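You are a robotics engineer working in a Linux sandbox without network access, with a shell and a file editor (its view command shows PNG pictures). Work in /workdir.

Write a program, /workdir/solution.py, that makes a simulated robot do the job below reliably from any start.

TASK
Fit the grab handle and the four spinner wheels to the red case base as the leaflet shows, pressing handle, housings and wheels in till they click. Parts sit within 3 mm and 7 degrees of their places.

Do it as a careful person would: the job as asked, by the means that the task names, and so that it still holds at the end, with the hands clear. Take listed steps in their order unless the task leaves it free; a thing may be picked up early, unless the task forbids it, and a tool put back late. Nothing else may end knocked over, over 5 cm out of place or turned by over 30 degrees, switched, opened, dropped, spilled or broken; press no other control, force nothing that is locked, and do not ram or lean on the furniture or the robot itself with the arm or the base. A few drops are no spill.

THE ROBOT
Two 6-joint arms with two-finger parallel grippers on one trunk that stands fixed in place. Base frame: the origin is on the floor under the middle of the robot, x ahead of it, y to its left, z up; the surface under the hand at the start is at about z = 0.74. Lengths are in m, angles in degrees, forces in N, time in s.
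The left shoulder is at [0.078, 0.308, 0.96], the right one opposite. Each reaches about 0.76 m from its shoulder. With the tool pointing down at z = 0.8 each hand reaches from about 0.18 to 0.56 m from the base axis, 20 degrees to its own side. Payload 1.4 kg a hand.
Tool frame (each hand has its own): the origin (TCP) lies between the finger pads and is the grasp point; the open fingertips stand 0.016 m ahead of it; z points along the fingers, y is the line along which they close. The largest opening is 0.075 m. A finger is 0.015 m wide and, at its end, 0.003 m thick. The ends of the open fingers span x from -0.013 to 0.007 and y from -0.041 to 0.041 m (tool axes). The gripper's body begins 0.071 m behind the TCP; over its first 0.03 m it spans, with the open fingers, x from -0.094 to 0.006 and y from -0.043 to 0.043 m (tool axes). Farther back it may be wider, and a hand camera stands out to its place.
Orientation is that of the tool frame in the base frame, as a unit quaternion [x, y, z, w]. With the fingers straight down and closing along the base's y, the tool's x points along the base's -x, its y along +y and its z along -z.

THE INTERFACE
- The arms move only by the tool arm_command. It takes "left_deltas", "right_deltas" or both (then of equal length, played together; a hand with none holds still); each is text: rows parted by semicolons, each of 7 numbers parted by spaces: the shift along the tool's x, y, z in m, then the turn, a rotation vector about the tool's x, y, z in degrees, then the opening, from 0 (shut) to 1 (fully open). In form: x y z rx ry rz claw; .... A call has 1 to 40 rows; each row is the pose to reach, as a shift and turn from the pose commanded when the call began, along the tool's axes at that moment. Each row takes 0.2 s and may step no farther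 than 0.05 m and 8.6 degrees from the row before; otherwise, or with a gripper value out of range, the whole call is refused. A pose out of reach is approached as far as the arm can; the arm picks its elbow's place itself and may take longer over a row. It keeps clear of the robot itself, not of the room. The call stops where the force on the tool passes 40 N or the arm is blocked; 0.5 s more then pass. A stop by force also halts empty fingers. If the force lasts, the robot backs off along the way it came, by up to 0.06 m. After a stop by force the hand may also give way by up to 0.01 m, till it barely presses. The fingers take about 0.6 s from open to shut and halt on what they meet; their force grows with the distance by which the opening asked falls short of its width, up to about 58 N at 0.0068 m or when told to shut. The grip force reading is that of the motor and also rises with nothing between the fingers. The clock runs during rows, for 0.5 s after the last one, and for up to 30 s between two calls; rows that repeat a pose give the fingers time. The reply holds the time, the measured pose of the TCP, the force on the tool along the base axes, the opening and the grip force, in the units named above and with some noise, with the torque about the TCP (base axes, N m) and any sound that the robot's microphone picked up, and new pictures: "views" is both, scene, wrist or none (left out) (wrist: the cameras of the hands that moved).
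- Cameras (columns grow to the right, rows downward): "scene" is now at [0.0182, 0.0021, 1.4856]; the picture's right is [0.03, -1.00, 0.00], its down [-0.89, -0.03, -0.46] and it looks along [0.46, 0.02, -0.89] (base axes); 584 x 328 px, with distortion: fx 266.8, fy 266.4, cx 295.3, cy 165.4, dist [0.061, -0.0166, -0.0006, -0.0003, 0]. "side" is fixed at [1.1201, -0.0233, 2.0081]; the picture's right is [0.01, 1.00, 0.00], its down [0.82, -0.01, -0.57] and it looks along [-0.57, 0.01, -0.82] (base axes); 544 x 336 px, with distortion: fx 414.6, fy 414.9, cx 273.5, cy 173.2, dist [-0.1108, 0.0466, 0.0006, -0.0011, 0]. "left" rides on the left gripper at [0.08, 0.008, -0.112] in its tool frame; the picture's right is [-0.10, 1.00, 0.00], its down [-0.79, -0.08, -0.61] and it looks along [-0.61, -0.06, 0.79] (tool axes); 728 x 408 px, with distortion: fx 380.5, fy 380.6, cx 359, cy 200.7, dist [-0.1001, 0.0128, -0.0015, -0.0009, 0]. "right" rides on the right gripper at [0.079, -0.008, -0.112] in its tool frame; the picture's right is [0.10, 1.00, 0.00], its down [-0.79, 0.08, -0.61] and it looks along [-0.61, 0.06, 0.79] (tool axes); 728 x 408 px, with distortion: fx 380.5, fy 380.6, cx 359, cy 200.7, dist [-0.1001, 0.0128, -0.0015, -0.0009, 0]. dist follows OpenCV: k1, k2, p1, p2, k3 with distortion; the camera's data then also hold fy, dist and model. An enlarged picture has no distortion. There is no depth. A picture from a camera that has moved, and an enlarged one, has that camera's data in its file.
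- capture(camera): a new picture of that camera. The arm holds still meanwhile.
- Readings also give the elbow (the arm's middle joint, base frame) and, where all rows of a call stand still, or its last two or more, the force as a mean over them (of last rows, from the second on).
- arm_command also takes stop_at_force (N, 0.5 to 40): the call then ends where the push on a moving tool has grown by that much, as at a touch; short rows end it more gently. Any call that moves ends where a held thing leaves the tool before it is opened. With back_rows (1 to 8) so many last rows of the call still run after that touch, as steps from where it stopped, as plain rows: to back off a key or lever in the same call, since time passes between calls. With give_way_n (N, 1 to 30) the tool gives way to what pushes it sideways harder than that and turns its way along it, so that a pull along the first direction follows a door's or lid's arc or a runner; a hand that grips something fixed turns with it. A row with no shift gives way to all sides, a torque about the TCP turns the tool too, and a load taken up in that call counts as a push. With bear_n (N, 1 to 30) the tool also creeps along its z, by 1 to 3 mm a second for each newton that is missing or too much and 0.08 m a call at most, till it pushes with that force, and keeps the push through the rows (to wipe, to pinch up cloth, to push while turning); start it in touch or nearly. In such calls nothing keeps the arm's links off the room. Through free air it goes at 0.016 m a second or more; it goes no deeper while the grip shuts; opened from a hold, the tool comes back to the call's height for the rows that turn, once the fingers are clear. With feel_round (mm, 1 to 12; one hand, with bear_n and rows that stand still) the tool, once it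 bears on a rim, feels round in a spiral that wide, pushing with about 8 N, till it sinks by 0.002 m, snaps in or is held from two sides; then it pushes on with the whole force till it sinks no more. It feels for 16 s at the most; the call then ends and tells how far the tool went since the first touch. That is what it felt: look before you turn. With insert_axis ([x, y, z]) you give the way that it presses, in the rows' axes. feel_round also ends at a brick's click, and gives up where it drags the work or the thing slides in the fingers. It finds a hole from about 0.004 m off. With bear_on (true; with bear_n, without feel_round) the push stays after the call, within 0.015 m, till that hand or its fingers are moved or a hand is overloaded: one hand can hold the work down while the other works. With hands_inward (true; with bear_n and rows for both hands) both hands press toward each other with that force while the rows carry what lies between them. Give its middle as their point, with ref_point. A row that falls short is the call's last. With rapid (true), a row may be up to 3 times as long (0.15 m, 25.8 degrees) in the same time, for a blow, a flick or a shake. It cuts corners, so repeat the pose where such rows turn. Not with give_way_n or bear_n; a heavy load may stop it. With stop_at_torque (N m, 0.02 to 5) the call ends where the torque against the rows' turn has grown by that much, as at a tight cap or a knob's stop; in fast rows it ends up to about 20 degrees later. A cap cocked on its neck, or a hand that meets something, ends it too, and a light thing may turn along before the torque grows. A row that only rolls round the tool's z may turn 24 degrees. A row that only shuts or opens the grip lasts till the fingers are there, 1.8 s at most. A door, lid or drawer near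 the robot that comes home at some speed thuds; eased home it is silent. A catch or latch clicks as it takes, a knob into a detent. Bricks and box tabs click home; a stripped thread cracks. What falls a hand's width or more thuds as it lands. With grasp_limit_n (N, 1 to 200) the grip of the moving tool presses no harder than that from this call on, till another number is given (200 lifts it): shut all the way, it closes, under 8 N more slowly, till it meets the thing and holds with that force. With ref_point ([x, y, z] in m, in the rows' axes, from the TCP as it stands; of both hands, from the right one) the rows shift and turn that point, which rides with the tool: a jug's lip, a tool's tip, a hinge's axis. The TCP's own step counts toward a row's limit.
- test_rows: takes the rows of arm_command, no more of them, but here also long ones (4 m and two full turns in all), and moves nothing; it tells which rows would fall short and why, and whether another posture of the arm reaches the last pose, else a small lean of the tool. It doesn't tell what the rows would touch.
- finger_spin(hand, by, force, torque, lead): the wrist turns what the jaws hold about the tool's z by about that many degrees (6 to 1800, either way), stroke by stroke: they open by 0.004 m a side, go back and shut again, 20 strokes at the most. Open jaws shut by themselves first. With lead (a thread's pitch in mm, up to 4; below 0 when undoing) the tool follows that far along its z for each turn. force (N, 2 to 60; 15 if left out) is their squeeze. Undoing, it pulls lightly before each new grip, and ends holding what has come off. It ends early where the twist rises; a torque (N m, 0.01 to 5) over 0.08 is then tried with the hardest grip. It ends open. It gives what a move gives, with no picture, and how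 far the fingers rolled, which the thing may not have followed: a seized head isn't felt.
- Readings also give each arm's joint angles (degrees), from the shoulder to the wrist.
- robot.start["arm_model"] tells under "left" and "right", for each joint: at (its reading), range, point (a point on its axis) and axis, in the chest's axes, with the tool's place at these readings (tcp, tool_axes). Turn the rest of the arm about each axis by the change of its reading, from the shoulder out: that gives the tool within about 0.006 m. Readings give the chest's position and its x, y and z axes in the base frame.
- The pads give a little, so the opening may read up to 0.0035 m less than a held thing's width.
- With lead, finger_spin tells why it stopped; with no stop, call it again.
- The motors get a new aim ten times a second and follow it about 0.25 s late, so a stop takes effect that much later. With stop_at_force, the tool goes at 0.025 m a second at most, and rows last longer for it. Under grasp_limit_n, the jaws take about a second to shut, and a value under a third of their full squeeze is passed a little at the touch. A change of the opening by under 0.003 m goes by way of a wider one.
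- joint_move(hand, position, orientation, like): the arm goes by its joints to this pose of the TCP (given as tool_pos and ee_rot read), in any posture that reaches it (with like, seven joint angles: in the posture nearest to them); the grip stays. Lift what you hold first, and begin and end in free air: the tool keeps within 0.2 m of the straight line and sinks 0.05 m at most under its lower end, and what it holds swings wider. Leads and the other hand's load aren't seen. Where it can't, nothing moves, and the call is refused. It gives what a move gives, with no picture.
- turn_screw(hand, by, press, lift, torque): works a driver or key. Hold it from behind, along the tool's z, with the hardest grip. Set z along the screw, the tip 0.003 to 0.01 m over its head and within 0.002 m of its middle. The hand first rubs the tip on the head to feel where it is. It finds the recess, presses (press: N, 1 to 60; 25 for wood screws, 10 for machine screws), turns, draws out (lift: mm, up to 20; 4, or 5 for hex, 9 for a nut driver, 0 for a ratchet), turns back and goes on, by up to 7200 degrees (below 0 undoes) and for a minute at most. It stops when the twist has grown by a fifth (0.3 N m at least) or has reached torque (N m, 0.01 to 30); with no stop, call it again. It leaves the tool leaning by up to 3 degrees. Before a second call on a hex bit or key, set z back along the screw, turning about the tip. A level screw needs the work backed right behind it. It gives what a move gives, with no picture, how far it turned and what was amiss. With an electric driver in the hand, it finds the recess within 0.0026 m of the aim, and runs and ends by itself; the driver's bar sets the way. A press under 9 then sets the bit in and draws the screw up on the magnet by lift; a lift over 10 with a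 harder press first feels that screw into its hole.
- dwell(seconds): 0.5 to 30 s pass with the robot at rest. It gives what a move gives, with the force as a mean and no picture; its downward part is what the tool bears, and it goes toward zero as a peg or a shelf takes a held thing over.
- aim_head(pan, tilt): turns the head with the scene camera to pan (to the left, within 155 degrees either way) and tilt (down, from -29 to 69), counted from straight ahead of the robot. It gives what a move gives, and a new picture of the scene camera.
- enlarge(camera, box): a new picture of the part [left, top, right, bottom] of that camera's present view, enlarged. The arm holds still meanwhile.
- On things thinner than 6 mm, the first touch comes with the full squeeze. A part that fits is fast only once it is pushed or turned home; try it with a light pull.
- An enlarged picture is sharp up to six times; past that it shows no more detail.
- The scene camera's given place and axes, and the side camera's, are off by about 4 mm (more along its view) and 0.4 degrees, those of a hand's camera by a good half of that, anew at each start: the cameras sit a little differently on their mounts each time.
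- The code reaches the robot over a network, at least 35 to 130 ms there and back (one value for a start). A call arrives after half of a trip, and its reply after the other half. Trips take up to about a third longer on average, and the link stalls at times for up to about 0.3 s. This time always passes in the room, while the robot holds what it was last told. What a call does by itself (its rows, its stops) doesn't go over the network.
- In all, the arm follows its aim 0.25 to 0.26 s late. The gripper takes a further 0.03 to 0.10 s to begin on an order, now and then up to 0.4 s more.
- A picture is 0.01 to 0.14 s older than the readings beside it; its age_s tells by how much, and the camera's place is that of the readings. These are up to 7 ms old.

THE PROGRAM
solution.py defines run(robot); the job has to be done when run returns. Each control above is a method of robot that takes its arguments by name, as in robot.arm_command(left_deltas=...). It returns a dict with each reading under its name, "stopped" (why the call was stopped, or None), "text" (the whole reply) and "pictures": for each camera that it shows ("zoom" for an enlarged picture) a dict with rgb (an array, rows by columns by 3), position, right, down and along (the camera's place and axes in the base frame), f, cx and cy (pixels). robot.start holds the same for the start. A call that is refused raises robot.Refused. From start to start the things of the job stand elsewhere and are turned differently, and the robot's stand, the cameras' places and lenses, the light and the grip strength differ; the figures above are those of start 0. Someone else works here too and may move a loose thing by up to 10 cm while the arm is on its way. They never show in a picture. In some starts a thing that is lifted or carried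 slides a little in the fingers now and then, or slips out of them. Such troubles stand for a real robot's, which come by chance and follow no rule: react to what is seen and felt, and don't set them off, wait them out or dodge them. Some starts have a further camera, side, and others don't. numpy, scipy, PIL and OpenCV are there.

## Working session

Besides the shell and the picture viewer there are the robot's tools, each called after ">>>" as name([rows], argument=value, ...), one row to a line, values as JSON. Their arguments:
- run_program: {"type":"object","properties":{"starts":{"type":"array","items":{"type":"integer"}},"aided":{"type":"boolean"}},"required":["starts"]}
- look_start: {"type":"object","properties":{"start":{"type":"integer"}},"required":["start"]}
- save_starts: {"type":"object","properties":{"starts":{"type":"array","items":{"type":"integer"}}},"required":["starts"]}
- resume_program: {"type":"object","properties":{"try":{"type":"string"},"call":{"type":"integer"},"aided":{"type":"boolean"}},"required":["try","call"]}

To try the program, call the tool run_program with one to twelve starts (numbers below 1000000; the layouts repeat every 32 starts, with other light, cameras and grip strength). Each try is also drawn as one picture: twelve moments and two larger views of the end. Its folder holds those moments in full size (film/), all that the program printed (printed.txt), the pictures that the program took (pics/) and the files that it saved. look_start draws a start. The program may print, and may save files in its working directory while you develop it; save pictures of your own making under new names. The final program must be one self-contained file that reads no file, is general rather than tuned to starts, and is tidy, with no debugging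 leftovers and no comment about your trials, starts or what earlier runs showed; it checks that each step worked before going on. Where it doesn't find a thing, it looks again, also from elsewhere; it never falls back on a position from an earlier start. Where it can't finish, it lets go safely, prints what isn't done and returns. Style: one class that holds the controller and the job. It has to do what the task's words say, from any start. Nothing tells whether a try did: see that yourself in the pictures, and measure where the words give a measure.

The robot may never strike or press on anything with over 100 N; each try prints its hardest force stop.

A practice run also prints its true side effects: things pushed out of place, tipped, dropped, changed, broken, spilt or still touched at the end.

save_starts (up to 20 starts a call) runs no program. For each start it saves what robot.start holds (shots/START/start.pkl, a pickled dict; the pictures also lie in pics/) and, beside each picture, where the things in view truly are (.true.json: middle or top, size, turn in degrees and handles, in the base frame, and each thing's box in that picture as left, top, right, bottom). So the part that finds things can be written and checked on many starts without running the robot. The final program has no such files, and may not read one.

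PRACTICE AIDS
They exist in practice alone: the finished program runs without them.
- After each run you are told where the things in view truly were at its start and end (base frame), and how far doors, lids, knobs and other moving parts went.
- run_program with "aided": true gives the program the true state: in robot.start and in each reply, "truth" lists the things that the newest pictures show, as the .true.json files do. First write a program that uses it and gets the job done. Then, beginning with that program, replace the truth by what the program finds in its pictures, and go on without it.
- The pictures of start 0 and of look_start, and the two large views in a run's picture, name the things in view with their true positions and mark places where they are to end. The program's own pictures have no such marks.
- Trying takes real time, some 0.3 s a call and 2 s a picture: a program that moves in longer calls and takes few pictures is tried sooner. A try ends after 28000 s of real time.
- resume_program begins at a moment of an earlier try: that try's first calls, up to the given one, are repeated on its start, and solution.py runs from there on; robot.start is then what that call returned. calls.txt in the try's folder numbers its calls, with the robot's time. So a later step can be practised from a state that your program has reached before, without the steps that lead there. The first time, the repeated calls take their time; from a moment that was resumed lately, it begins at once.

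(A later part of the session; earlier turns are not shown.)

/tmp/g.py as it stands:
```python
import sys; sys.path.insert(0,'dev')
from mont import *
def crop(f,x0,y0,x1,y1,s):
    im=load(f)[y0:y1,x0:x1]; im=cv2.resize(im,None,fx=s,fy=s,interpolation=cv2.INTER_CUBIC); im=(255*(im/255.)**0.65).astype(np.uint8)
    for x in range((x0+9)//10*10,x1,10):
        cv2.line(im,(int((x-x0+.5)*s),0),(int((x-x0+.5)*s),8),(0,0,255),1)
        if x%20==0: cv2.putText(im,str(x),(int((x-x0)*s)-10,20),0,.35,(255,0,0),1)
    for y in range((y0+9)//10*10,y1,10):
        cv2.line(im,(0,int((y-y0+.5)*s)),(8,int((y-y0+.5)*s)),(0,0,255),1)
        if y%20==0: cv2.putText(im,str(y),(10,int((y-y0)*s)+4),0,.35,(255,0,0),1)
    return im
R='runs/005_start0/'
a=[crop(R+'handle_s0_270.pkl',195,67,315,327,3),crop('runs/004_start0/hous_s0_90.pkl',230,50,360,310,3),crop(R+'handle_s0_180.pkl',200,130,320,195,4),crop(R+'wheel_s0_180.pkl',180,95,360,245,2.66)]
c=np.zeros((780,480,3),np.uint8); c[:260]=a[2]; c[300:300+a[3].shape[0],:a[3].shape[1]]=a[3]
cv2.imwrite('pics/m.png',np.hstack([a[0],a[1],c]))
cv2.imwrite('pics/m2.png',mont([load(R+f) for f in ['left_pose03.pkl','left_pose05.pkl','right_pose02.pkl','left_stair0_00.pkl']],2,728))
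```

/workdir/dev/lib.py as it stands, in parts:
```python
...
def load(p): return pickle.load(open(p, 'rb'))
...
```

```bash
cd /workdir; cat src/a_geometry.py src/b_shapes.py
```

```text
"""Fits the grab handle and the four spinner wheels to the red case base.

Poses are 4 x 4 matrices in m; a twist is a shift and a rotation vector in a pose's own axes.
Shapes are drawn up in mm. The base's x runs along its long side, its label faces -y.
"""
from itertools import product
from types import SimpleNamespace as Record

import cv2
import numpy as np
from scipy.ndimage import gaussian_filter1d
from scipy.spatial.transform import Rotation

MM, DEG = 0.001, np.pi / 180
TABLE_Z = 0.74


# ---------------------------------------------------------------- poses

def rx(angle):
    c, s = np.cos(angle), np.sin(angle)
    return np.array([[1, 0, 0], [0, c, -s], [0, s, c]])


def ry(angle):
    c, s = np.cos(angle), np.sin(angle)
    return np.array([[c, 0, s], [0, 1, 0], [-s, 0, c]])


def rz(angle):
    c, s = np.cos(angle), np.sin(angle)
    return np.array([[c, -s, 0], [s, c, 0], [0, 0, 1]])


def turn(vector):
    return cv2.Rodrigues(np.array(vector, float))[0]


def rotvec(R):
    return Rotation.from_matrix(R).as_rotvec()


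def pose(R=np.eye(3), p=(0, 0, 0)):
    T = np.eye(4)
    T[:3, :3], T[:3, 3] = R, p
    return T


def inv(T):
    return pose(T[:3, :3].T, -T[:3, :3].T @ T[:3, 3])


def apply(T, points):
    return points @ T[:3, :3].T + T[:3, 3]


def nudge(T, twist):
    return T @ pose(turn(twist[3:]), twist[:3])


def twist_to(A, B):
    D = inv(A) @ B
    return np.r_[D[:3, 3], rotvec(D[:3, :3])]


def shifted(T, shift):
    return pose(T[:3, :3], T[:3, 3] + shift)


def raised(T, height):
    return shifted(T, (0, 0, height))


def unit(v):
    return v / np.maximum(np.linalg.norm(v, axis=-1, keepdims=True), 1e-12)


def spread(shift, angle, frame=np.eye(4)):
    """Covariance of a twist whose parts scatter so much in the axes of a frame."""
    R = frame[:3, :3]
    carry = np.block([[R, np.cross(frame[:3, 3], R.T).T], [np.zeros((3, 3)), R]])
    return carry @ np.diag(np.r_[np.ones(3) * shift, np.ones(3) * angle] ** 2) @ carry.T


# ---------------------------------------------------------------- the arms

SIDE = {'left': 1.0, 'right': -1.0}
UPPER_ARM, FOREARM, FOREARM_BEND = 0.264, float(np.hypot(0.245, 0.06)), float(np.arctan2(0.06, 0.245))
JOINT_RANGE = np.radians([[-148, 148], [-88, 118], [14, 175], [-88, 88], [-88, 88], [-118, 118]])
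FLANGE = pose([[0, 0, 1], [0, 1, 0], [-1, 0, 0]], (0.1663, 0, -0.044))


def arm_chain(hand, q):
    """The tool's pose, and the places and axes of the six joints."""
    R1 = rz(q[0])
    R2 = R1 @ ry(q[1])
    R3 = R2 @ ry(q[2] - np.pi / 2)
    R4 = R3 @ ry(q[3])
    R6 = R4 @ rz(q[4]) @ rx(q[5])
    places = np.cumsum([(0.06, 0.3 * SIDE[hand], 0.96), 0.02 * R1[:, 0], UPPER_ARM * R2[:, 2],
                        R3 @ (0.245, 0, 0.06), 0.074 * R4[:, 0], (0, 0, 0)], axis=0)
    axes = np.array([R1[:, 2], R1[:, 1], R1[:, 1], R1[:, 1], R4[:, 2], R6[:, 0]])
    return pose(R6, places[5]) @ FLANGE, places, axes


def tool_pose(hand, q):
    return arm_chain(hand, q)[0]


def jacobian(hand, q, point):
    """Shift of a point that rides with the tool, and the tool's turn, for each joint (robot's axes)."""
    _, places, axes = arm_chain(hand, q)
    return np.c_[np.cross(axes, point - places), axes].T


def joints_for(hand, T):
    """Joint angles that give a tool pose, or None."""
    wrist = T @ inv(FLANGE)
    x, y, z = wrist[:3, 3] - (0.06, 0.3 * SIDE[hand], 0.96)
    swing = np.arctan2(y, x)
    M = rz(-swing) @ wrist[:3, :3]
    pitch = np.arctan2(-M[2, 0], M[0, 0])
    out, up = np.hypot(x, y) - 0.02 - 0.074 * np.cos(pitch), z + 0.074 * np.sin(pitch)
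    fold = (out ** 2 + up ** 2 - UPPER_ARM ** 2 - FOREARM ** 2) / (2 * UPPER_ARM * FOREARM)
    if abs(fold) > 1:
        return None
    bend = np.arccos(fold)
    shoulder = np.arctan2(out, up) - np.arctan2(FOREARM * np.sin(bend), UPPER_ARM + FOREARM * fold)
    elbow = bend + FOREARM_BEND
    q = np.array([swing, shoulder, elbow, pitch - shoulder - elbow + np.pi / 2,
                  np.arcsin(np.clip(M[1, 0], -1, 1)), np.arctan2(-M[1, 2], M[1, 1])])
    return q if np.all((q >= JOINT_RANGE[:, 0]) & (q <= JOINT_RANGE[:, 1])) else None


def straight_line(A, B, pace):
    twist = twist_to(A, B)
    count = int(max(np.linalg.norm(twist[:3]) / pace, np.linalg.norm(twist[3:]) / (6 * DEG))) + 1
    return [nudge(A, twist * k / count) for k in range(1, count + 1)]


def joint_line(hand, start, end, pace):
    """Joint angles from start to end, in steps that shift the tool by pace at most and turn it by 7 degrees."""
    for count in range(1, 400):
        line = np.linspace(start, end, count + 1)
        poses = [tool_pose(hand, q) for q in line]
        steps = (twist_to(A, B) for A, B in zip(poses, poses[1:]))
        if all(np.linalg.norm(s[:3]) < pace and np.linalg.norm(s[3:]) < 7 * DEG for s in steps):
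            break
    return list(line[1:])


def paced(hand, start, aims):
    return [q for a, b in zip([start, *aims], aims) for q in joint_line(hand, a, b, 0.048)]
# ---------------------------------------------------------------- shapes

DARK, STEEL, RED, ORANGE, PALE, GREEN, ANY = range(7)
ALONG_X = np.array([[0, 0, 1.0], [1, 0, 0], [0, 1, 0]])
CORNERS = np.array([[1, 1], [-1, 1], [-1, -1], [1, -1]])


def oblong(z, width, depth, radius=0.0, x=0.0, y=0.0, steps=4):
    angle = np.arange(4)[:, None] * np.pi / 2 + (np.linspace(0, np.pi / 2, steps + 1) if radius else np.zeros(1))
    corner = CORNERS * [width / 2 - radius, depth / 2 - radius] + [x, y]
    flat = (corner[:, None] + radius * np.dstack([np.cos(angle), np.sin(angle)])).reshape(-1, 2)
    return np.c_[flat, np.full(len(flat), z)]


def circle(z, diameter, x=0.0, y=0.0, steps=32):
    angle = np.arange(steps) * 2 * np.pi / steps
    return np.c_[x + diameter / 2 * np.cos(angle), y + diameter / 2 * np.sin(angle), np.full(steps, z)]


def loft(rings, colours, rooted=False, axes=np.eye(3)):
    """The skin over a row of rings; a rooted one grows out of another skin.

    An edge is a row of: start, end, the normals and colours to its left and right, whether it is a root.
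    """
    P = np.array(rings) @ axes.T * MM
    Q = np.roll(P, -1, axis=1)
    k, n = P.shape[:2]
    side = unit(np.cross(Q[1:] - P[:-1], P[1:] - Q[:-1]))
    caps = unit(np.cross(P, Q).sum(axis=1))
    normal = np.concatenate([np.tile(caps[0] * (1 if rooted else -1), (1, n, 1)), side, np.tile(caps[-1], (1, n, 1))])
    colour = np.broadcast_to(np.array(colours)[..., None], (k + 1, n))
    faces = [np.stack([P[:-1], Q[:-1], Q[1:]], axis=2), np.stack([P[:-1], Q[1:], P[1:]], axis=2),
             np.stack([np.tile(P[-1, 0], (n - 2, 1)), P[-1, 1:-1], P[-1, 2:]], axis=1)]
    if not rooted:
        faces.append(np.stack([np.tile(P[0, 0], (n - 2, 1)), P[0, 2:], P[0, 1:-1]], axis=1))
    root = np.zeros((k, n, 1))
    root[0] = rooted
    around = np.dstack([P, Q, normal[1:], normal[:-1], colour[1:], colour[:-1], root])
    upward = np.dstack([P[:-1], P[1:], np.roll(side, 1, axis=1), side, colour[1:-1], colour[1:-1], root[1:]])
    return Record(faces=np.vstack([f.reshape(-1, 3, 3) for f in faces]), points=P.reshape(-1, 3),
                  edges=np.vstack([around.reshape(-1, 15), upward.reshape(-1, 15)]))


def solid(*skins):
    return Record(faces=np.vstack([s.faces for s in skins]), edges=np.vstack([s.edges for s in skins]),
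                  points=np.vstack([s.points for s in skins]), hulls=[s.points for s in skins])


def moved(shape, T):
    e, R = shape.edges, T[:3, :3]
    edges = np.c_[apply(T, e[:, :3]), apply(T, e[:, 3:6]), e[:, 6:9] @ R.T, e[:, 9:12] @ R.T, e[:, 12:]]
    return Record(faces=apply(T, shape.faces), edges=edges, points=apply(T, shape.points))


def base_shape():
    def socket(x, y, width, depth, wall, radius):
        rim = [oblong(z, width + 2 * wall, depth + 2 * wall, radius, x, y) for z in (44, 53)]
        well = [oblong(z, width + flare, depth + flare, 0.3, x, y) for z, flare in ((53, 3), (51.5, 0), (44.05, 0))]
        return loft(rim + well, RED, True)
    body = [oblong(z, 300 - 2 * inset, 190 - 2 * inset, 22 - inset, steps=6) for z, inset in ((5.7, 0), (38, 0), (44, 5))]
    return solid(loft([oblong(z, 302, 192, 23, steps=6) for z in (0, 5.7)], DARK), loft(body, RED, True),
                 *[socket(x, y, 36.6, 36.6, 6.1, 5.3) for x, y in CORNERS * (112, 57)],
                 *[socket(x, 0, 14.6, 18.6, 4.1, 3.4) for x in (-45, 45)],
                 *[loft([oblong(z, 156, 7, 0, 0, y) for z in (44, 44.6)], RED, True) for y in (-65.5, -44.5, 44.5, 65.5)])


def handle_shape():
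    bar = [oblong(z, 116 - 2 * inset, 22 - 2 * inset, 8 - inset) for z, inset in ((15.7, 2.5), (18, 0), (24.7, 0), (27.7, 2.7))]
    return solid(loft(bar, DARK), *[loft([oblong(z, 13.8, 17.8, 1, x, steps=2) for z in (-9, 0)], DARK) for x in (-45, 45)],
                 *[loft([oblong(z, 17.8, 22, 2.7, x, steps=2) for z in (0, 17)], DARK) for x in (-45, 45)])


def housing_shape():
    dome = [circle(z, d) for z, d in ((7.8, 42.1), (18.9, 28.6), (18.9, 13.6), (17.4, 10.7), (7.85, 10.7))]
    return solid(loft([oblong(z, 35.8, 35.8, 2) for z in (-9, 0)], DARK), loft([oblong(z, 54, 54, 9) for z in (0, 7.8)], DARK),
                 loft(dome, DARK, True),
                 *[loft([circle(z, 4.6, x, y, 12) for z in (7.8, 8.5)], ANY, True) for x, y in CORNERS * 20.1])


def fork_shape():
    profile = np.array([(-13.4, 5), (13.1, 5), (23.9, 22.7), (23.9, 28.6), (0.75, 28.6), (-13.4, 10)])
    prongs = [[oblong(28.6, 13, 6.3, 0, 0, y), oblong(36.1, 13, 6.3, 0, 0, y), oblong(39.6, 9.5, 2.05, 0, 0, y + lean)]
              for y, lean in ((5.65, -0.3), (20.15, 0.3))]
    return solid(loft([circle(z, d, steps=20) for z, d in ((-18.5, 7.4), (-17.2, 10), (0, 10))], STEEL),
                 loft([circle(z, 29.2) for z in (0, 5)], STEEL),
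                 loft([np.c_[profile, np.full(6, x)] for x in (-6.5, 6.5)], STEEL, axes=ALONG_X),
                 *[loft(rings, STEEL, True) for rings in prongs])


def wheel_shape():
    disc = [circle(x, d) for x, d in ((7.2, 34.8), (7.2, 46.7), (8.5, 50), (18, 50), (19.3, 46.7), (19.3, 34.6),
                                      (19.3, 30.2), (17.3, 29.2))]
    colours = [ORANGE] + [DARK] * 5 + [ORANGE] * 3
    return solid(loft(disc, colours, axes=ALONG_X), loft(disc, colours, axes=rz(np.pi) @ ALONG_X),
                 loft([circle(x, 7, steps=12) for x in (-7.2, 7.2)], ANY, axes=ALONG_X))


FINGER = ((-66, -62, 12, 25), (-51, -48, 12.2, 17.8), (-13.5, -26.6, 8.5, 6.5), (6.6, -12.9, 6.9, 4.3), (16, -3.7, 6.6, 2.9))


def finger_shape(opening, pad=0.0):
    """Both fingers in the tool's axes; a section of FINGER is z, the back's and the front's x, the thickness."""
    return solid(*[loft([oblong(z + pad * (z > 10), front - back + 2 * pad, thick + 2 * pad, 0, (front + back) / 2,
                                side * (opening / MM + thick) / 2) for z, back, front, thick in FINGER], DARK, True)
                   for side in (1, -1)])


BASE = base_shape()
```

```bash
cd /workdir; cat src/c_edges.py
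```

```text
# ---------------------------------------------------------------- fitting shapes to edges

def make_view(picture):
    rgb = np.asarray(picture['rgb'])
    K = np.array([[picture['f'], 0, picture['cx']], [0, picture.get('fy', picture['f']), picture['cy']], [0, 0, 1.0]])
    if 'dist' in picture:
        rgb = cv2.undistort(rgb, K, np.asarray(picture['dist'], float))
    U, _, V = np.linalg.svd(np.array([picture['right'], picture['down'], picture['along']]).T)
    r, g, b = cv2.split(cv2.GaussianBlur(rgb.astype(np.float32), (0, 0), 0.6))
    tone = cv2.merge([0.35 * r + 0.5 * g + 0.15 * b, 0.7 * (r - g), 0.5 * (b - g)])
    return Record(rgb=rgb, K=K, size=np.array(rgb.shape[1::-1]), pose=pose(U @ V, picture['position']), tone=tone,
                  colours=None)


def project(view, points):
    return points[..., :2] / np.maximum(points[..., 2:], 0.01) * view.K[[0, 1], [0, 1]] + view.K[:2, 2]


def sight(view, pixels):
    flat = (np.asarray(pixels, float) - view.K[:2, 2]) / view.K[[0, 1], [0, 1]]
    return np.concatenate([flat, np.ones(flat.shape[:-1] + (1,))], axis=-1)


def hidden(points, faces):
    """Which points lie behind a face, all in a camera's axes."""
    normal = unit(np.cross(faces[:, 1] - faces[:, 0], faces[:, 2] - faces[:, 0]))
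    offset = np.sum(normal * faces[:, 0], axis=1)
    front = offset < -1e-6
    faces, points = faces[front], points.astype(np.float32)
    behind = points @ normal[front].T.astype(np.float32) < (offset[front] - 0.2 * MM).astype(np.float32)
    for i in range(3):
        behind &= points @ np.cross(faces[:, i], faces[:, i - 1]).T.astype(np.float32) >= 0
    return behind.any(axis=1)


def edge_samples(view, shape, T, screens=(), spacing=5.0, most=1200):
    """Spots on the edges that show with the shape at T (camera's axes) behind the screens' faces."""
    e = shape.edges
    A, B = apply(T, e[:, :3]), apply(T, e[:, 3:6])
    back = -unit(A + B)
    left, right = (np.sum(e[:, k:k + 3] * (back @ T[:3, :3]), axis=1) > 0 for k in (6, 9))
    sharp = (np.sum(e[:, 6:9] * e[:, 9:12], axis=1) < 0.9) | (e[:, 12] != e[:, 13])
    outline = (left != right) & (e[:, 14] == 0)
    use = np.flatnonzero((outline | left & right & sharp) & (np.maximum(A[:, 2], B[:, 2]) > 0.03))
    depth = np.maximum(np.minimum(A[use, 2], B[use, 2]), 0.08)
    length = np.linalg.norm(np.cross(B[use] - A[use], back[use]), axis=1) * view.K[0, 0] / depth
    at = np.arange(spacing / 2, length.sum() - 1e-6, spacing)
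    ends = np.cumsum(length)
    k = np.searchsorted(ends, at)
    edge, share = use[k], 1 - (ends[k] - at) / length[k]
    P = A[edge] + share[:, None] * (B - A)[edge]
    pixels = project(view, P)
    keep = np.flatnonzero((P[:, 2] > 0.03) & np.all((pixels > 3) & (pixels < view.size - 4), axis=1))
    keep = keep[np.linspace(0, len(keep) - 1, min(len(keep), most)).astype(int)]
    keep = keep[~hidden(P[keep], np.vstack([apply(T, shape.faces), *screens]))]
    colours = np.c_[np.where(left, e[:, 12], ANY), np.where(right, e[:, 13], ANY)].astype(int)
    return Record(edge=edge[keep], share=share[keep], colours=colours[edge[keep]])


def edge_lines(view, shape, T, samples):
    """Where the samples show, the normals there (toward the edge's right), and their shift for a twist."""
    A, B = shape.edges[samples.edge, :3], shape.edges[samples.edge, 3:6]
    X = A + samples.share[:, None] * (B - A)
    P = apply(T, X)
    pixels = project(view, P)
    along = unit(project(view, P + 0.1 * MM * unit(B - A) @ T[:3, :3].T) - pixels)
    normal = np.c_[-along[:, 1], along[:, 0]]
    slope = np.c_[normal, -np.sum(normal * P[:, :2], axis=1) / P[:, 2]] * view.K[0, 0] / P[:, 2:] @ T[:3, :3]
    return pixels, normal, np.c_[slope, np.cross(X, slope)]


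def edge_evidence(view, pixels, normal, colours, reach):
    """For each sample and each step along its normal: how clearly a fitting edge shows, and just where."""
    steps = np.arange(-reach - 3, reach + 4, dtype=np.float32)
    tangent = np.c_[-normal[:, 1], normal[:, 0]]
    grid = (pixels[:, None] + steps[None, :, None] * normal[:, None]).astype(np.float32)
    strips = [cv2.remap(view.tone, grid + np.float32(t * tangent[:, None]), None, cv2.INTER_LINEAR,
                        borderMode=cv2.BORDER_REPLICATE) for t in (-2, 0, 2)]
    tone = sum(strips) / 3
    level = 25 + (tone[:, :-6, 0] + tone[:, 6:, 0]) / 2
    rise = np.linalg.norm(tone[:, 2:] - tone[:, :-2], axis=2)
    skew = np.linalg.norm(strips[2] - strips[0], axis=2)[:, 3:-3] / 2
    a, b, c = rise[:, 1:-3], rise[:, 2:-2], rise[:, 3:-1]
    clear = np.maximum((b - 0.8 * skew - 0.5 * np.minimum(rise[:, :-4], rise[:, 4:])) / level - 0.008, 0)
    strength = ((b > a) & (b >= c)) * clear / (clear + 0.04)
    if view.colours is not None:
        spot = np.clip(np.rint(grid).astype(int), 0, view.size - 1)
        for side, span in enumerate((spot[:, :-6], spot[:, 6:])):
            strength *= 0.25 + 0.75 * view.colours[span[..., 1], span[..., 0], colours[:, side, None]]
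    place = steps[3:-3] + np.clip(0.5 * (a - c) / np.minimum(a - 2 * b + c, -1e-6), -0.5, 0.5)
    return strength.astype(np.float32), place.astype(np.float32)


def settle_on_edges(J, strength, place, twists, mean, prior, blurs):
    """Draws each trial twist onto the edges; gives the best one, its information and its support."""
    n, width = strength.shape
    reach, rows = width // 2, np.arange(n)
    JJ = (J[:, :, None] * J[:, None, :]).reshape(n, 36)
    for blur in blurs:
        mass = gaussian_filter1d(strength, blur, axis=1, mode='constant')
        aim = gaussian_filter1d(strength * place, blur, axis=1, mode='constant') / np.maximum(mass, 1e-9)
        trust = mass / (mass + 0.1 / blur)
        for _ in range(4):
            at = np.clip(np.rint(twists @ J.T).astype(int) + reach, 0, width - 1)
            weight = trust[rows, at] * (min(1.0, 60 / n) / (0.5 * blur) ** 2)
            H = (weight @ JJ).reshape(-1, 6, 6)
            twists = np.linalg.solve(H + prior, ((weight * aim[rows, at]) @ J + prior @ mean)[..., None])[..., 0]
        at = np.clip(np.rint(twists @ J.T).astype(int) + reach, 0, width - 1)
        miss = (twists @ J.T - aim[rows, at]) / blur
        support = (trust[rows, at] * np.exp(-0.5 * np.minimum(miss ** 2, 9))).mean(axis=1)
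        score = 150 * support - 0.5 * np.sum((twists - mean) @ prior * (twists - mean), axis=1)
        order = np.argsort(-score)[:max(8, len(twists) // 2)]
        twists, H, support = twists[order], H[order], support[order]
    return twists[0], H[0], support[0]


def fit_shape(view, shape, guess, cover, screens=(), passes=3):
    """The shape's pose in the camera's axes, from a guess and that guess's covariance."""
    chance = np.random.default_rng(0)
    prior, root = np.linalg.inv(cover), np.linalg.cholesky(cover)
    T = guess
    for k in range(passes):
        samples = edge_samples(view, shape, T, screens)
        if len(samples.edge) < 12:
            return Record(pose=guess, information=np.zeros((6, 6)), support=0.0, count=0)
        pixels, normal, J = edge_lines(view, shape, T, samples)
        scatter = max(np.sqrt(np.mean(np.sum((J @ root) ** 2, axis=1))), 1e-3)
        wide = min(scatter, 30.0 if k == 0 else 4.0 if k < passes - 1 else 1.5)
        twists = chance.normal(size=(int(12 + 12 * wide), 6)) @ root.T * (wide / scatter)
        twists[0] = 0
        blurs = [b for b in (7.0, 4.0, 2.2) if b < 0.8 * wide] + [1.3, 0.9]
        strength, place = edge_evidence(view, pixels, normal, samples.colours, int(3 * wide + 5))
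        twist, H, support = settle_on_edges(J, strength, place, twists, twist_to(T, guess), prior, blurs)
        T = nudge(T, twist)
    return Record(pose=T, information=H, support=support, count=len(pixels))
```

```bash
cd /workdir; cat src/g_control.py
```

```text
# ---------------------------------------------------------------- the controller and the job

FULL_OPENING = 0.075
WRIST_BOX = [100, 0, 620, 292]
WRIST_CAMERA = {hand: pose(rz((90 + 5.62 * side) * DEG) @ rx(-37.74 * DEG), (0.08, 0.008 * side, -0.112))
                for hand, side in SIDE.items()}
PARKED = {hand: np.radians([45 * side, -35, 135, 40, 0, 0]) for hand, side in SIDE.items()}
FRICTION_LAG = np.radians([0.3, 0.7, 0.45, 0.45, 0.45, 0.45])
STICK_SLIP = np.radians([0.15, 0.2, 0.25, 0.13, 0.12, 0.1])

# The filter's state has rows of six: the base's twist, then for each arm its joints' offsets, gains and play,
# the twists of its root and its camera, and a drift of the tool that fades as the arm moves on.
ARM_ROWS = {'left': slice(1, 7), 'right': slice(7, 13)}
ARM_SCATTER = np.array([[2 * DEG] * 6, [0.012] * 6, np.radians([0.2, 0.03, 0.03, 0.03, 0.1, 0.1]),
                        [7 * MM] * 3 + [0.6 * DEG] * 3, [2 * MM, 2 * MM, 3.5 * MM] + [0.25 * DEG] * 3,
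                        [0.8 * MM] * 3 + [0.2 * DEG] * 3])
MID_JOINTS = np.radians([0, 25, 90, 55, 0, 0])
MID_TABLE = pose(p=(0.4, 0, 0.8))


class Assembler:
    def __init__(self, robot):
        self.robot = robot
        self.reading = robot.start
        self.heard = ''
        self.aim = {hand: self.joints(hand) for hand in SIDE}
        self.opening = {hand: FULL_OPENING for hand in SIDE}
        self.lag = {hand: np.array([-FRICTION_LAG, FRICTION_LAG]) for hand in SIDE}
        self.state = np.zeros((13, 6))
        self.cover = np.diag(np.vstack([np.zeros(6), ARM_SCATTER, ARM_SCATTER]).ravel() ** 2)
        self.last_look = dict(self.aim)
        self.base_origin = None

    # ------------------------------------------------------------ readings and the arms' true places

    def call(self, control, **arguments):
        reply = getattr(self.robot, control)(**arguments)
        if 'left_tool_pos' in reply:
            self.reading = reply
        return reply

    def joints(self, hand):
        """The joint readings, sharpened by the finer reading of the tool's place."""
        a, side = self.reading[hand + '_joint angles'], SIDE[hand]
        q = np.radians([-side * a[0], a[1], a[3], a[4], side * (a[5] - 90), -side * a[6]])
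        place = tool_pose(hand, q)[:3, 3]
        J = jacobian(hand, q, place)[:3]
        return q + J.T @ np.linalg.solve(J @ J.T + 0.002 * np.eye(3), self.reading[hand + '_tool_pos'] - place)

    def heading(self, hand):
        """Which way each joint went last, from -1 to 1."""
        return np.tanh((self.aim[hand] - self.joints(hand)) / (0.15 * DEG))

    def tool(self, hand, state=None):
        offset, gain, play, root, _, drift = (self.state if state is None else state)[ARM_ROWS[hand]]
        q = self.joints(hand)
        T = tool_pose(hand, q + offset + gain * (q - MID_JOINTS) - play * self.heading(hand))
        return nudge(nudge(MID_TABLE, root) @ inv(MID_TABLE) @ T, drift)

    def mount(self, hand, state=None):
        return nudge(WRIST_CAMERA[hand], (self.state if state is None else state)[ARM_ROWS[hand]][4])

    def camera(self, hand, state=None):
        return self.tool(hand, state) @ self.mount(hand, state)

    def base(self, state=None):
        return nudge(self.base_origin, (self.state if state is None else state)[0])

    def solve(self, hand, T):
        """The joint readings at which the tool truly stands at T, play aside, or None."""
        offset, gain, _, root, _, drift = self.state[ARM_ROWS[hand]]
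        q = joints_for(hand, MID_TABLE @ inv(nudge(MID_TABLE, root)) @ T @ inv(nudge(np.eye(4), drift)))
        return None if q is None else (q - offset + gain * MID_JOINTS) / (1 + gain)

    # ------------------------------------------------------------ moving

    def send(self, hand, aims, **options):
        """Commands a row of joint aims. Gives why it stopped short, or None."""
        aims = list(aims)
        while aims:
            start, rows = tool_pose(hand, self.aim[hand]), []
            for q in aims[:40]:
                twist = twist_to(start, tool_pose(hand, q))
                if np.linalg.norm(twist[3:]) > 150 * DEG:
                    break
                rows.append(np.r_[twist[:3], twist[3:] / DEG, self.opening[hand] / FULL_OPENING])
            text = ';'.join(' '.join('%.6f' % value for value in row) for row in rows)
            reply = self.call('arm_command', views='none', **{hand + '_deltas': text}, **options)
            self.aim[hand], aims = aims[len(rows) - 1], aims[len(rows):]
            if reply['stopped']:
                self.aim[hand] = self.joints(hand)
                return reply['stopped']
        return None

    def fix_aim(self, hand):
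        """Makes the commanded pose known again, by commanding the present one. Only in free air."""
        q = self.aim[hand] = self.joints(hand)
        T = tool_pose(hand, q)
        try:
            self.call('joint_move', hand=hand, position=T[:3, 3].tolist(), like=self.reading[hand + '_joint angles'],
                      orientation=Rotation.from_matrix(T[:3, :3]).as_quat().tolist())
        except self.robot.Refused:
            pass

    def lead(self, hand, way):
        """By how much a joint's aim has to lead its reading, play included, to end a move that way."""
        return np.where(way > 0, self.lag[hand][1], self.lag[hand][0]) + way * self.state[ARM_ROWS[hand]][2]

    def follow(self, hand, goals, **options):
        """Leads the joints through goals, making up for their friction; a joint with no way to go rests."""
        play = self.state[ARM_ROWS[hand]][2]
        first = at = self.joints(hand) - play * self.heading(hand)
        aim, aims, way = self.aim[hand], [], np.zeros(6)
        for goal in goals:
            goes = np.abs(goal - at) > 0.04 * DEG
            way = np.where(goes, np.sign(goal - at), way)
            aim, at = np.where(goes, goal + self.lead(hand, way), aim), np.where(goes, goal, at)
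            aims.append(aim)
        stop = self.send(hand, paced(hand, self.aim[hand], aims), **options)
        lag = self.aim[hand] - self.joints(hand)
        learnt = ((at - first) * way > 1.5 * DEG) & (np.abs(lag) < 3 * FRICTION_LAG) & (not stop)
        for side, sign in enumerate((-1, 1)):
            self.lag[hand][side] += 0.25 * (learnt & (way == sign)) * (lag - self.lag[hand][side])
        return stop

    def swing(self, hand, q, pace=0.04):
        return self.follow(hand, joint_line(hand, self.joints(hand), q, pace))

    def glide(self, hand, T, pace=0.015):
        goals = [self.solve(hand, step) for step in straight_line(self.tool(hand), T, pace)]
        return 'out of reach' if any(q is None for q in goals) else self.follow(hand, goals)

    def set_opening(self, hand, opening):
        self.opening[hand] = min(opening, FULL_OPENING)
        self.send(hand, [self.aim[hand]])

    def trim(self, hand, T, point, slack, tries=4):
        """Small steps of as few joints as will do, till a point of the tool is as near its goal as slack allows.

        slack is the covariance of the errors that may stay, in the robot's axes. Gives the error in those terms.
        """
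        weight = np.linalg.cholesky(np.linalg.inv(slack)).T
        for attempt in range(tries + 1):
            now, q = self.tool(hand), self.joints(hand)
            error = weight @ np.r_[apply(T, point) - apply(now, point), rotvec(T[:3, :3] @ now[:3, :3].T)]
            if np.linalg.norm(error) < 1 or attempt == tries:
                break
            J = weight @ jacobian(hand, q, apply(tool_pose(hand, q), point))
            steps = [use * (np.linalg.pinv(J * use) @ error) for use in product((0, 1), repeat=6)]
            step = min(steps, key=lambda s: np.sum((error - J @ s) ** 2) + np.sum((J * STICK_SLIP * (s != 0)) ** 2))
            if not step.any():
                break
            self.follow(hand, [q - self.state[ARM_ROWS[hand]][2] * self.heading(hand) + step])
        return np.linalg.norm(error)

    # ------------------------------------------------------------ seeing with a hand's camera

    def wrist_view(self, hand):
        view = make_view(self.call('enlarge', camera=hand, box=WRIST_BOX)['pictures']['zoom'])
        fingers = finger_shape(self.reading[hand + '_width'], pad=1.0)
        view.hand, view.screens = hand, [apply(inv(self.mount(hand)), fingers.faces)]
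        q = self.joints(hand)
        kept = np.exp(-np.linalg.norm(q - self.last_look[hand]) / (25 * DEG)) * 0.97
        self.last_look[hand] = q
        drift = np.arange(6) + 6 * (ARM_ROWS[hand].stop - 1)
        self.state.ravel()[drift] *= kept
        self.cover[drift] *= kept
        self.cover[:, drift] *= kept
        self.cover[drift, drift] += (1 - kept ** 2) * ARM_SCATTER[5] ** 2
        return view

    def forecast(self, predict):
        """A pose that depends on the filter's state, its derivative and its covariance."""
        T = predict(self.state)
        J = np.array([twist_to(T, predict(self.state + step.reshape(-1, 6))) for step in 1e-5 * np.eye(self.state.size)]).T
        return T, 1e5 * J, 1e10 * J @ self.cover @ J.T + spread(0.1 * MM, 0.03 * DEG)

    def learn(self, predict, found):
        """Updates the filter by a fit that had its forecast for a guess."""
        before = self.state
        for _ in range(3):
            T, J, cover = self.forecast(predict)
            gain = self.cover @ J.T @ np.linalg.inv(cover)
            self.state = before + (gain @ (twist_to(T, found.pose) + J @ (self.state - before).ravel())).reshape(-1, 6)
        self.cover = self.cover - gain @ (cover - np.linalg.inv(np.linalg.inv(cover) + found.information)) @ gain.T

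    def loosen_base(self, shift, angle):
        self.cover[:6, :6] += np.diag([shift, shift, 0, 0, 0, angle]) ** 2

    def see_fingers(self, view):
        def predict(state):
            return inv(self.mount(view.hand, state))
        guess, _, cover = self.forecast(predict)
        found = fit_shape(view, finger_shape(self.reading[view.hand + '_width']), guess, cover)
        if found.support > 0.5:
            self.learn(predict, found)
        return found

    def see_base(self, view, shape, screens=()):
        def predict(state):
            return inv(self.camera(view.hand, state)) @ self.base(state)
        guess, _, cover = self.forecast(predict)
        found = fit_shape(view, shape, guess, cover, [*view.screens, *screens], passes=4)
        if found.support > 0.45:
            self.learn(predict, found)
        return found
```

```bash
cd /workdir; cat dev/x1.py dev/lib.py; cat solution.py
```

```text
from lib import *
from pmodels import down
K6=np.r_[[1000]*3,[57.3]*3]
HOUSING=housing_shape(); FORK=fork_shape(); WHEEL=wheel_shape(); HANDLE=handle_shape()
def look_pose(h, target, R, dist, up=12):
    a = np.radians(up); ray = R @ WRIST_CAMERA[h][:3, :3] @ [0, -np.sin(a), np.cos(a)]
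    return pose(R, np.array(target) - dist * ray - R @ WRIST_CAMERA[h][:3, 3])
class X(Assembler):
    n=0
    def call(s,control,**k):
        r=super().call(control,**k); extra={a:b for a,b in r.items() if a not in s.robot.start and a not in ('stopped','text') and 'allow' not in a}
        if extra: print('EXTRA',extra)
        open('texts.txt','a').write('\n## %s\n'%control+r['text'].split('truth')[0][:1500]); return r
    def snap(s,tag,view,*items):
        im=None
        for k,(shape,T,sc) in enumerate(items): im=draw(view,shape,T,sc,im=im,colour=[(0,255,255),(255,255,0),(255,0,255)][k%3],gamma=.7)
        s.n+=1; cv2.imwrite('d%03d_%s.jpg'%(s.n,tag),im)
    def begin(s,hands):
        for h in SIDE: s.fix_aim(h); s.swing(h,PARKED[h])
        r=s.call('aim_head',pan=0,tilt=56); s.truth=r['truth']
        b=[o for o in s.truth if o['name']=='red case base'][0]
        s.base_origin=pose(rz(b['yaw']*DEG),(*b['centre'][:2],TABLE_Z)); s.work=BASE
        for h in hands:
            sg=SIDE[h]; c=s.base()[:3,3]
            for i,(yaw,tilt,d) in enumerate([(-40*sg,0,.36),(0,20,.3),(-75*sg,10,.3)]):
                q=s.solve(h,look_pose(h,c+(0,.05*sg,.05),down(yaw,tilt),d,up=14))
                if q is None: print('noik',i); continue
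                s.swing(h,q); v=s.wrist_view(h)
                if i==0: print('fingers',s.see_fingers(v).support.round(2),s.state[ARM_ROWS[h]][4]*K6)
                s.obs(v)
            if len(hands)>1: s.swing(h,PARKED[h])
    def obs(s,v,screens=(),extra=()):
        g=inv(s.camera(v.hand))@s.base(); t0=s.tool(v.hand); b0=s.base(); f=s.see_base(v,s.work,screens)
        print(' base sup %.2f n %d'%(f.support,f.count),'tool corr',twist_to(inv(b0)@t0,inv(s.base())@s.tool(v.hand))*K6)
        s.snap('base',v,(s.work,f.pose,[*v.screens,*screens]),*extra); return f
    def see_part(s,h,shape,T,cov):
        v=s.wrist_view(h); f=fit_shape(v,shape,inv(s.camera(h))@T,cov,v.screens,passes=4)
        N=s.camera(h)@f.pose; print(' part sup %.2f'%f.support,twist_to(T,N)*K6); s.snap('part',v,(shape,f.pose,v.screens)); return N
    def see_held(s,v,shape,G,cov):
        f=fit_shape(v,shape,inv(s.mount(v.hand))@G,cov,v.screens,passes=4); N=s.mount(v.hand)@f.pose
        print(' held sup %.2f'%f.support,twist_to(G,N)*K6); return N,f
    def pick(s,h,shape,T,grasp,opening):
        s.opening[h]=opening
        s.swing(h,s.solve(h,raised(T@grasp@pose(p=(0,0,-.04)),.08))); s.glide(h,T@grasp@pose(p=(0,0,-.05)))
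        T=s.see_part(h,shape,T,spread([.004,.004,.003],[2*DEG,2*DEG,3*DEG]))
        s.glide(h,T@grasp@pose(p=(0,0,-.012))); T=s.see_part(h,shape,T,spread(.0015,1*DEG))
        s.glide(h,T@grasp,.006); print(' trim',s.trim(h,T@grasp,np.zeros(3),spread(.0015,1.5*DEG)).round(1))
        G=inv(s.tool(h))@T; s.set_opening(h,0); print(' width',s.reading[h+'_width'])
        s.glide(h,raised(s.tool(h),.04)); v=s.wrist_view(h); G,f=s.see_held(v,shape,G,spread(.002,2*DEG)); s.snap('held',v,(shape,f.pose,v.screens))
        return G
    def hover(s,h,shape,G,seat,mouth,tip,off=(0,0,0)):
        point=None
        for k,up in enumerate((.05,.015,.004,.004)):
            goal=lambda: s.base()@shifted(raised(seat(),mouth),off)@inv(G)
            if k==0: s.glide(h,pose(s.tool(h)[:3,:3],(*s.tool(h)[:2,3],.9))); s.swing(h,s.solve(h,raised(goal(),up+.03)))
            q=s.solve(h,goal()); point=apply(G,np.array(tip)); d=jacobian(h,q,apply(tool_pose(h,q),point))[:,1]; d=d/-d[2]
            q2=q.copy(); q2[1]-=up/abs(jacobian(h,q,apply(tool_pose(h,q),point))[2,1])
            H=goal()@inv(tool_pose(h,q))@tool_pose(h,q2) if k>=2 else raised(goal(),up)
            if k<3: s.glide(h,H,.01)
            if k>=2: print(' trim',s.trim(h,H,point,spread([.0005,.0005,.0007],.8*DEG)+np.outer(d,d)*.002**2).round(1))
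            v=s.wrist_view(h); G,f=s.see_held(v,shape,G,spread(.001,1*DEG))
            s.obs(v,[apply(f.pose,shape.faces)],[(shape,f.pose,v.screens)])
            print('up',up,'part in seat',twist_to(s.base()@seat(),s.tool(h)@G)*K6)
        return G
    def log(s,h,G,seat,tag=''):
        r=s.reading; snd=[l for l in r['text'].split('\n') if 'sound' in l.lower() or 'click' in l.lower()]
        print(tag,twist_to(s.base()@seat(),s.tool(h)@G)*K6,'lag',(s.aim[h]-s.joints(h))/DEG,r[h+'_contact_force'],snd or '',r['stopped'] or '')
        s.rec.append((h,s.aim[h].copy(),s.joints(h),r[h+'_contact_force'],r[h+'_ft_torque']))
    rec=[]
STIFF=np.array([80,80,80,10,10,10.])
def insert(s,h,shape,G,seat,mouth,tip,forces,off=(0,0,0)):
    G=s.hover(h,shape,G,seat,mouth,tip,off); s.log(h,G,seat,'hover'); point=apply(G,np.array(tip,float))
    q=s.joints(h); q[1]+=.007/abs(jacobian(h,q,apply(tool_pose(h,q),point))[2,1]); s.follow(h,[q-s.state[ARM_ROWS[h]][2]*s.heading(h)]); s.log(h,G,seat,'J2')
    s.glide(h,raised(s.base()@seat(),-.001)@inv(G),.003); s.log(h,G,seat,'down')
    for F in forces:
        q=s.joints(h); d=jacobian(h,q,apply(tool_pose(h,q),point)).T@[0,0,-F,0,0,0]/STIFF
        aim=q+d+np.tanh(d/FRICTION_LAG)*FRICTION_LAG
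        stop=s.send(h,joint_line(h,s.aim[h],aim,.01)+[aim]); s.log(h,G,seat,'F%2d'%F)
        if 'click' in s.reading['text']: print(s.reading['text'][:300],'...',[l for l in s.reading['text'].split('\n') if 'click' in l], {k:v for k,v in s.reading.items() if 'click' in str(v) and k!='text'}); break
        if stop: break
    v=s.wrist_view(h); G,f=s.see_held(v,shape,G,spread(.001,1*DEG)); s.loosen_base(.002,.5*DEG); s.obs(v,[apply(f.pose,shape.faces)],[(shape,f.pose,v.screens)]); s.log(h,G,seat,'end')
    s.send(h,joint_line(h,s.aim[h],s.joints(h),.015)); s.log(h,G,seat,'eased')
    s.set_opening(h,s.reading[h+'_width']+.018); s.glide(h,raised(s.tool(h)@pose(p=(0,0,-.03)),.05))
    v=s.wrist_view(h); f=fit_shape(v,shape,inv(s.camera(h))@s.base()@seat(),spread(.002,2*DEG),v.screens); s.obs(v,[apply(f.pose,shape.faces)],[(shape,f.pose,v.screens)])
    print('SEATED',twist_to(s.base()@seat(),s.camera(h)@f.pose)*K6,round(f.support,2))
    s.work=solid(moved(s.work,np.eye(4)),moved(shape,seat()))
    pickle.dump(s.rec,open('rec.pk','wb'))
"""dev: loads the source modules into one namespace, plus drawing and shape bundle helpers"""
import glob, pickle, json, time, sys, os
for _f in sorted(glob.glob('/workdir/src/[a-z]_*.py')):
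    exec(compile(open(_f).read(), _f, 'exec'))
np.set_printoptions(precision=2, suppress=True, linewidth=160)
CAM0 = {h: pose(np.array([[-0.098 * s, 0.9952, 0], [-0.787, -0.0775 * s, -0.612], [-0.6093, -0.06 * s, 0.7907]]).T, [0.08, 0.008 * s, -0.112]) for h, s in SIDE.items()}
def load(p): return pickle.load(open(p, 'rb'))
def readT(r, h): return pose(Rotation.from_quat(r[h + '_ee_rot']).as_matrix(), r[h + '_tool_pos'])
def canvas(view, scale=1, gamma=1.0):
    im = cv2.resize(cv2.cvtColor(view.rgb, cv2.COLOR_RGB2BGR), None, fx=scale, fy=scale, interpolation=cv2.INTER_CUBIC)
    return (255 * (im / 255.) ** gamma).astype(np.uint8)
def draw(view, shape, T, screens=(), im=None, scale=1, colour=(0, 255, 255), gamma=1.0):
    if im is None: im = canvas(view, scale, gamma)
    s = edge_samples(view, shape, T, screens, spacing=3.0 / scale, most=6000)
    if len(s.edge):
        for p in np.rint((edge_lines(view, shape, T, s)[0] + 0.5) * scale - 0.5).astype(int): im[p[1], p[0]] = colour
    return im
def grid(ims, cols, w=None):
    h0, w0 = ims[0].shape[:2]; w = w or w0; h = int(h0 * w / w0)
    ims = [cv2.resize(i, (w, h), interpolation=cv2.INTER_AREA) if i.shape[:2] != (h, w) else i for i in ims]
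    while len(ims) % cols: ims.append(ims[0] * 0)
    return np.vstack([np.hstack(ims[i:i + cols]) for i in range(0, len(ims), cols)])
def bundle(build, par, free, views, Ts, screens, iters=8, win=(4,3,2.5,2,1.5,1.2,1.2,1.2), refit=None, sig=1.0, anchor=None, verbose=True):
    """build(par, i) -> shape for view i. anchor = (poses, covariance) pins each view's pose."""
    par = dict(par); p0 = np.array([par[k] for k in free], float); m = len(free)
    for it in range(iters):
        A = np.eye(m) / sig ** 2; b = (p0 - np.array([par[k] for k in free])) / sig ** 2; keep = []; w_ = win[min(it, len(win) - 1)]; tot = []
        for i, v in enumerate(views):
            S = build(par, i); Sd = [build({**par, k: par[k] + 0.02}, i) for k in free]
            if refit is not None and it in (0, 2, 4): Ts[i] = fit_shape(v, S, Ts[i], refit, screens[i], passes=2).pose
            s = edge_samples(v, S, Ts[i], screens[i], spacing=3.0, most=2000)
            uv, nr, J = edge_lines(v, S, Ts[i], s)
            G = np.array([np.sum((edge_lines(v, x, Ts[i], s)[0] - uv) * nr, 1) / 0.02 for x in Sd]).T
            st, pl = edge_evidence(v, uv, nr, s.colours, 10)
            k = np.argmax(st * np.exp(-.5 * (pl / w_) ** 2), 1); r = pl[np.arange(len(k)), k]; w = st[np.arange(len(k)), k] * np.exp(-.5 * (r / w_) ** 2)
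            tot.append(w.mean())
            Pr = np.diag([1e4] * 3 + [1e2] * 3) if anchor is None else np.linalg.inv(anchor[1])
            Hpp = J.T @ (J * w[:, None]) + Pr; Hpg = J.T @ (G * w[:, None]); Hi = np.linalg.inv(Hpp); gp = J.T @ (w * r)
            if anchor is not None: gp = gp + Pr @ twist_to(Ts[i], anchor[0][i])
            A += G.T @ (G * w[:, None]) - Hpg.T @ Hi @ Hpg; b += G.T @ (w * r) - Hpg.T @ Hi @ gp; keep.append((Hi, gp, Hpg))
        d = np.linalg.solve(A, b)
        for k, x in zip(free, d): par[k] += x
        for i, (Hi, gp, Hpg) in enumerate(keep): Ts[i] = nudge(Ts[i], Hi @ (gp - Hpg @ d))
    if verbose:
        print('support', np.round(tot, 2)); print({k: round(float(par[k]), 2) for k in free}); print('sd', np.round(np.sqrt(np.diag(np.linalg.inv(A))), 2))
    return par
import sys
sys.path.insert(0, '/workdir/dev')
from x1 import *
def run(robot):
    s=X(robot)
    for h in SIDE: s.fix_aim(h); s.swing(h,PARKED[h])
    s.call('aim_head',pan=25,tilt=45); h='left'
    for i,roll in enumerate((0,90,-90)):
        R=rz(-40*DEG)@ry(-40*DEG)@np.diag([-1.,1,-1])@rz(roll*DEG)
        s.swing(h,joints_for(h,pose(R,(.52,-.02,.98))))
        for cam in ('scene','side'):
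            p=s.call('capture',camera=cam)['pictures'][cam]; v=make_view(p); u=project(v,apply(inv(v.pose)@s.tool(h),np.array([0,0,-.15])))
            w=p['f']*.33/np.linalg.norm(v.pose[:3,3]-s.tool(h)[:3,3])*1.1
            box=np.clip(np.r_[u-(w,w*.6),u+(w,w*.6)],0,np.r_[v.size,v.size])
            z=s.call('enlarge',camera=cam,box=[int(b) for b in box])['pictures']['zoom']
            pickle.dump((z,s.joints(h)),open(f'{cam}{i}.pkl','wb'))
```

View /workdir/start0/pics/000_scene.png

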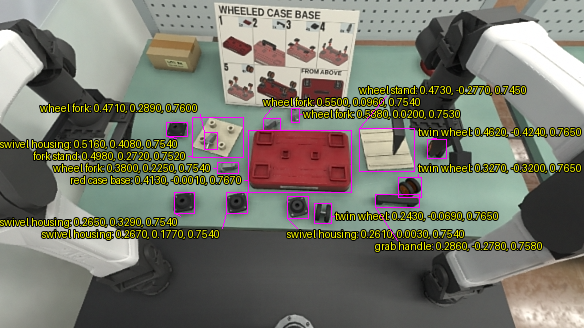

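```bash
cd /workdir; cat /tmp/r1.py | head -40; cat dev/pmodels.py | grep -n "def down" -A6; ls runs; ls runs/006_start1; python3 - <<'E'
import json
for o in json.load(open('shots/0/pics/000_scene.true.json')): print(o)
E
```

```text
import sys; sys.path.insert(0,'/workdir/dev')
from pmodels import *
from collections import Counter
def truth(n):
    seen=[]
    for f in glob.glob(f'/workdir/shots/{n}/pics/000_*.true.json'):
        t=json.load(open(f)); t=t if isinstance(t,list) else t.get('things',t)
        for o in t:
            if not any(o['name']==s['name'] and o['centre']==s['centre'] for s in seen): seen.append(o)
    return seen
if __name__=='__main__':
  C=Counter()
  for n in range(16):
    t=truth(n); b=[o for o in t if 'base' in o['name']][0]; B=pose(rz(b['yaw']*DEG),(*b['centre'][:2],.74))
    C.update(o['tilt'] for o in t if o['name']=='wheel fork')
    out=[]
    for c in CORNERS*(.112,.057):
        W=B@pose(p=(c[0],c[1]+.013,.104)); s=''
        for h in SIDE:
            ok=[th for th in range(-70,71,5) if any(joints_for(h,W@pose(rx(th*DEG)@down(90+fl),(0,0,0))) is not None for fl in (0,180))]
            s+=' %s%s'%(h[0],'[%d,%d]'%(ok[0],ok[-1]) if ok else '-')
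        out.append('(%.2f,%.2f)'%tuple(W[:2,3])+s)
    hd=[(h[0],[th for th in range(-60,61,10) if any(joints_for(h,B@pose(ry(th*DEG)@down(fl),(0,0,.08))) is not None for fl in (0,180))]) for h in SIDE]
    print(n,b['yaw'],' | '.join(out),'H',[(a,l[0],l[-1]) for a,l in hd if l])
  print(C)
49:def down(yaw=0.0, tilt=0.0, lean=0.0): return rz(yaw*DEG) @ ry(-tilt*DEG) @ rx(lean*DEG) @ np.diag([-1.0, 1, -1])
002_start0
003_start0
004_start0
005_start0
006_start1
006_start2
006_start5
006_start6
007_start0
008_start0
009_start0
010_start0
calls.txt
film
film.png
left0.pkl
left1.pkl
pics
printed.txt
right0.pkl
right1.pkl
scene.pkl
solution.py
tile00.pkl
tile01.pkl
tile10.pkl
tile11.pkl
tile20.pkl
tile21.pkl
time_s
things
```

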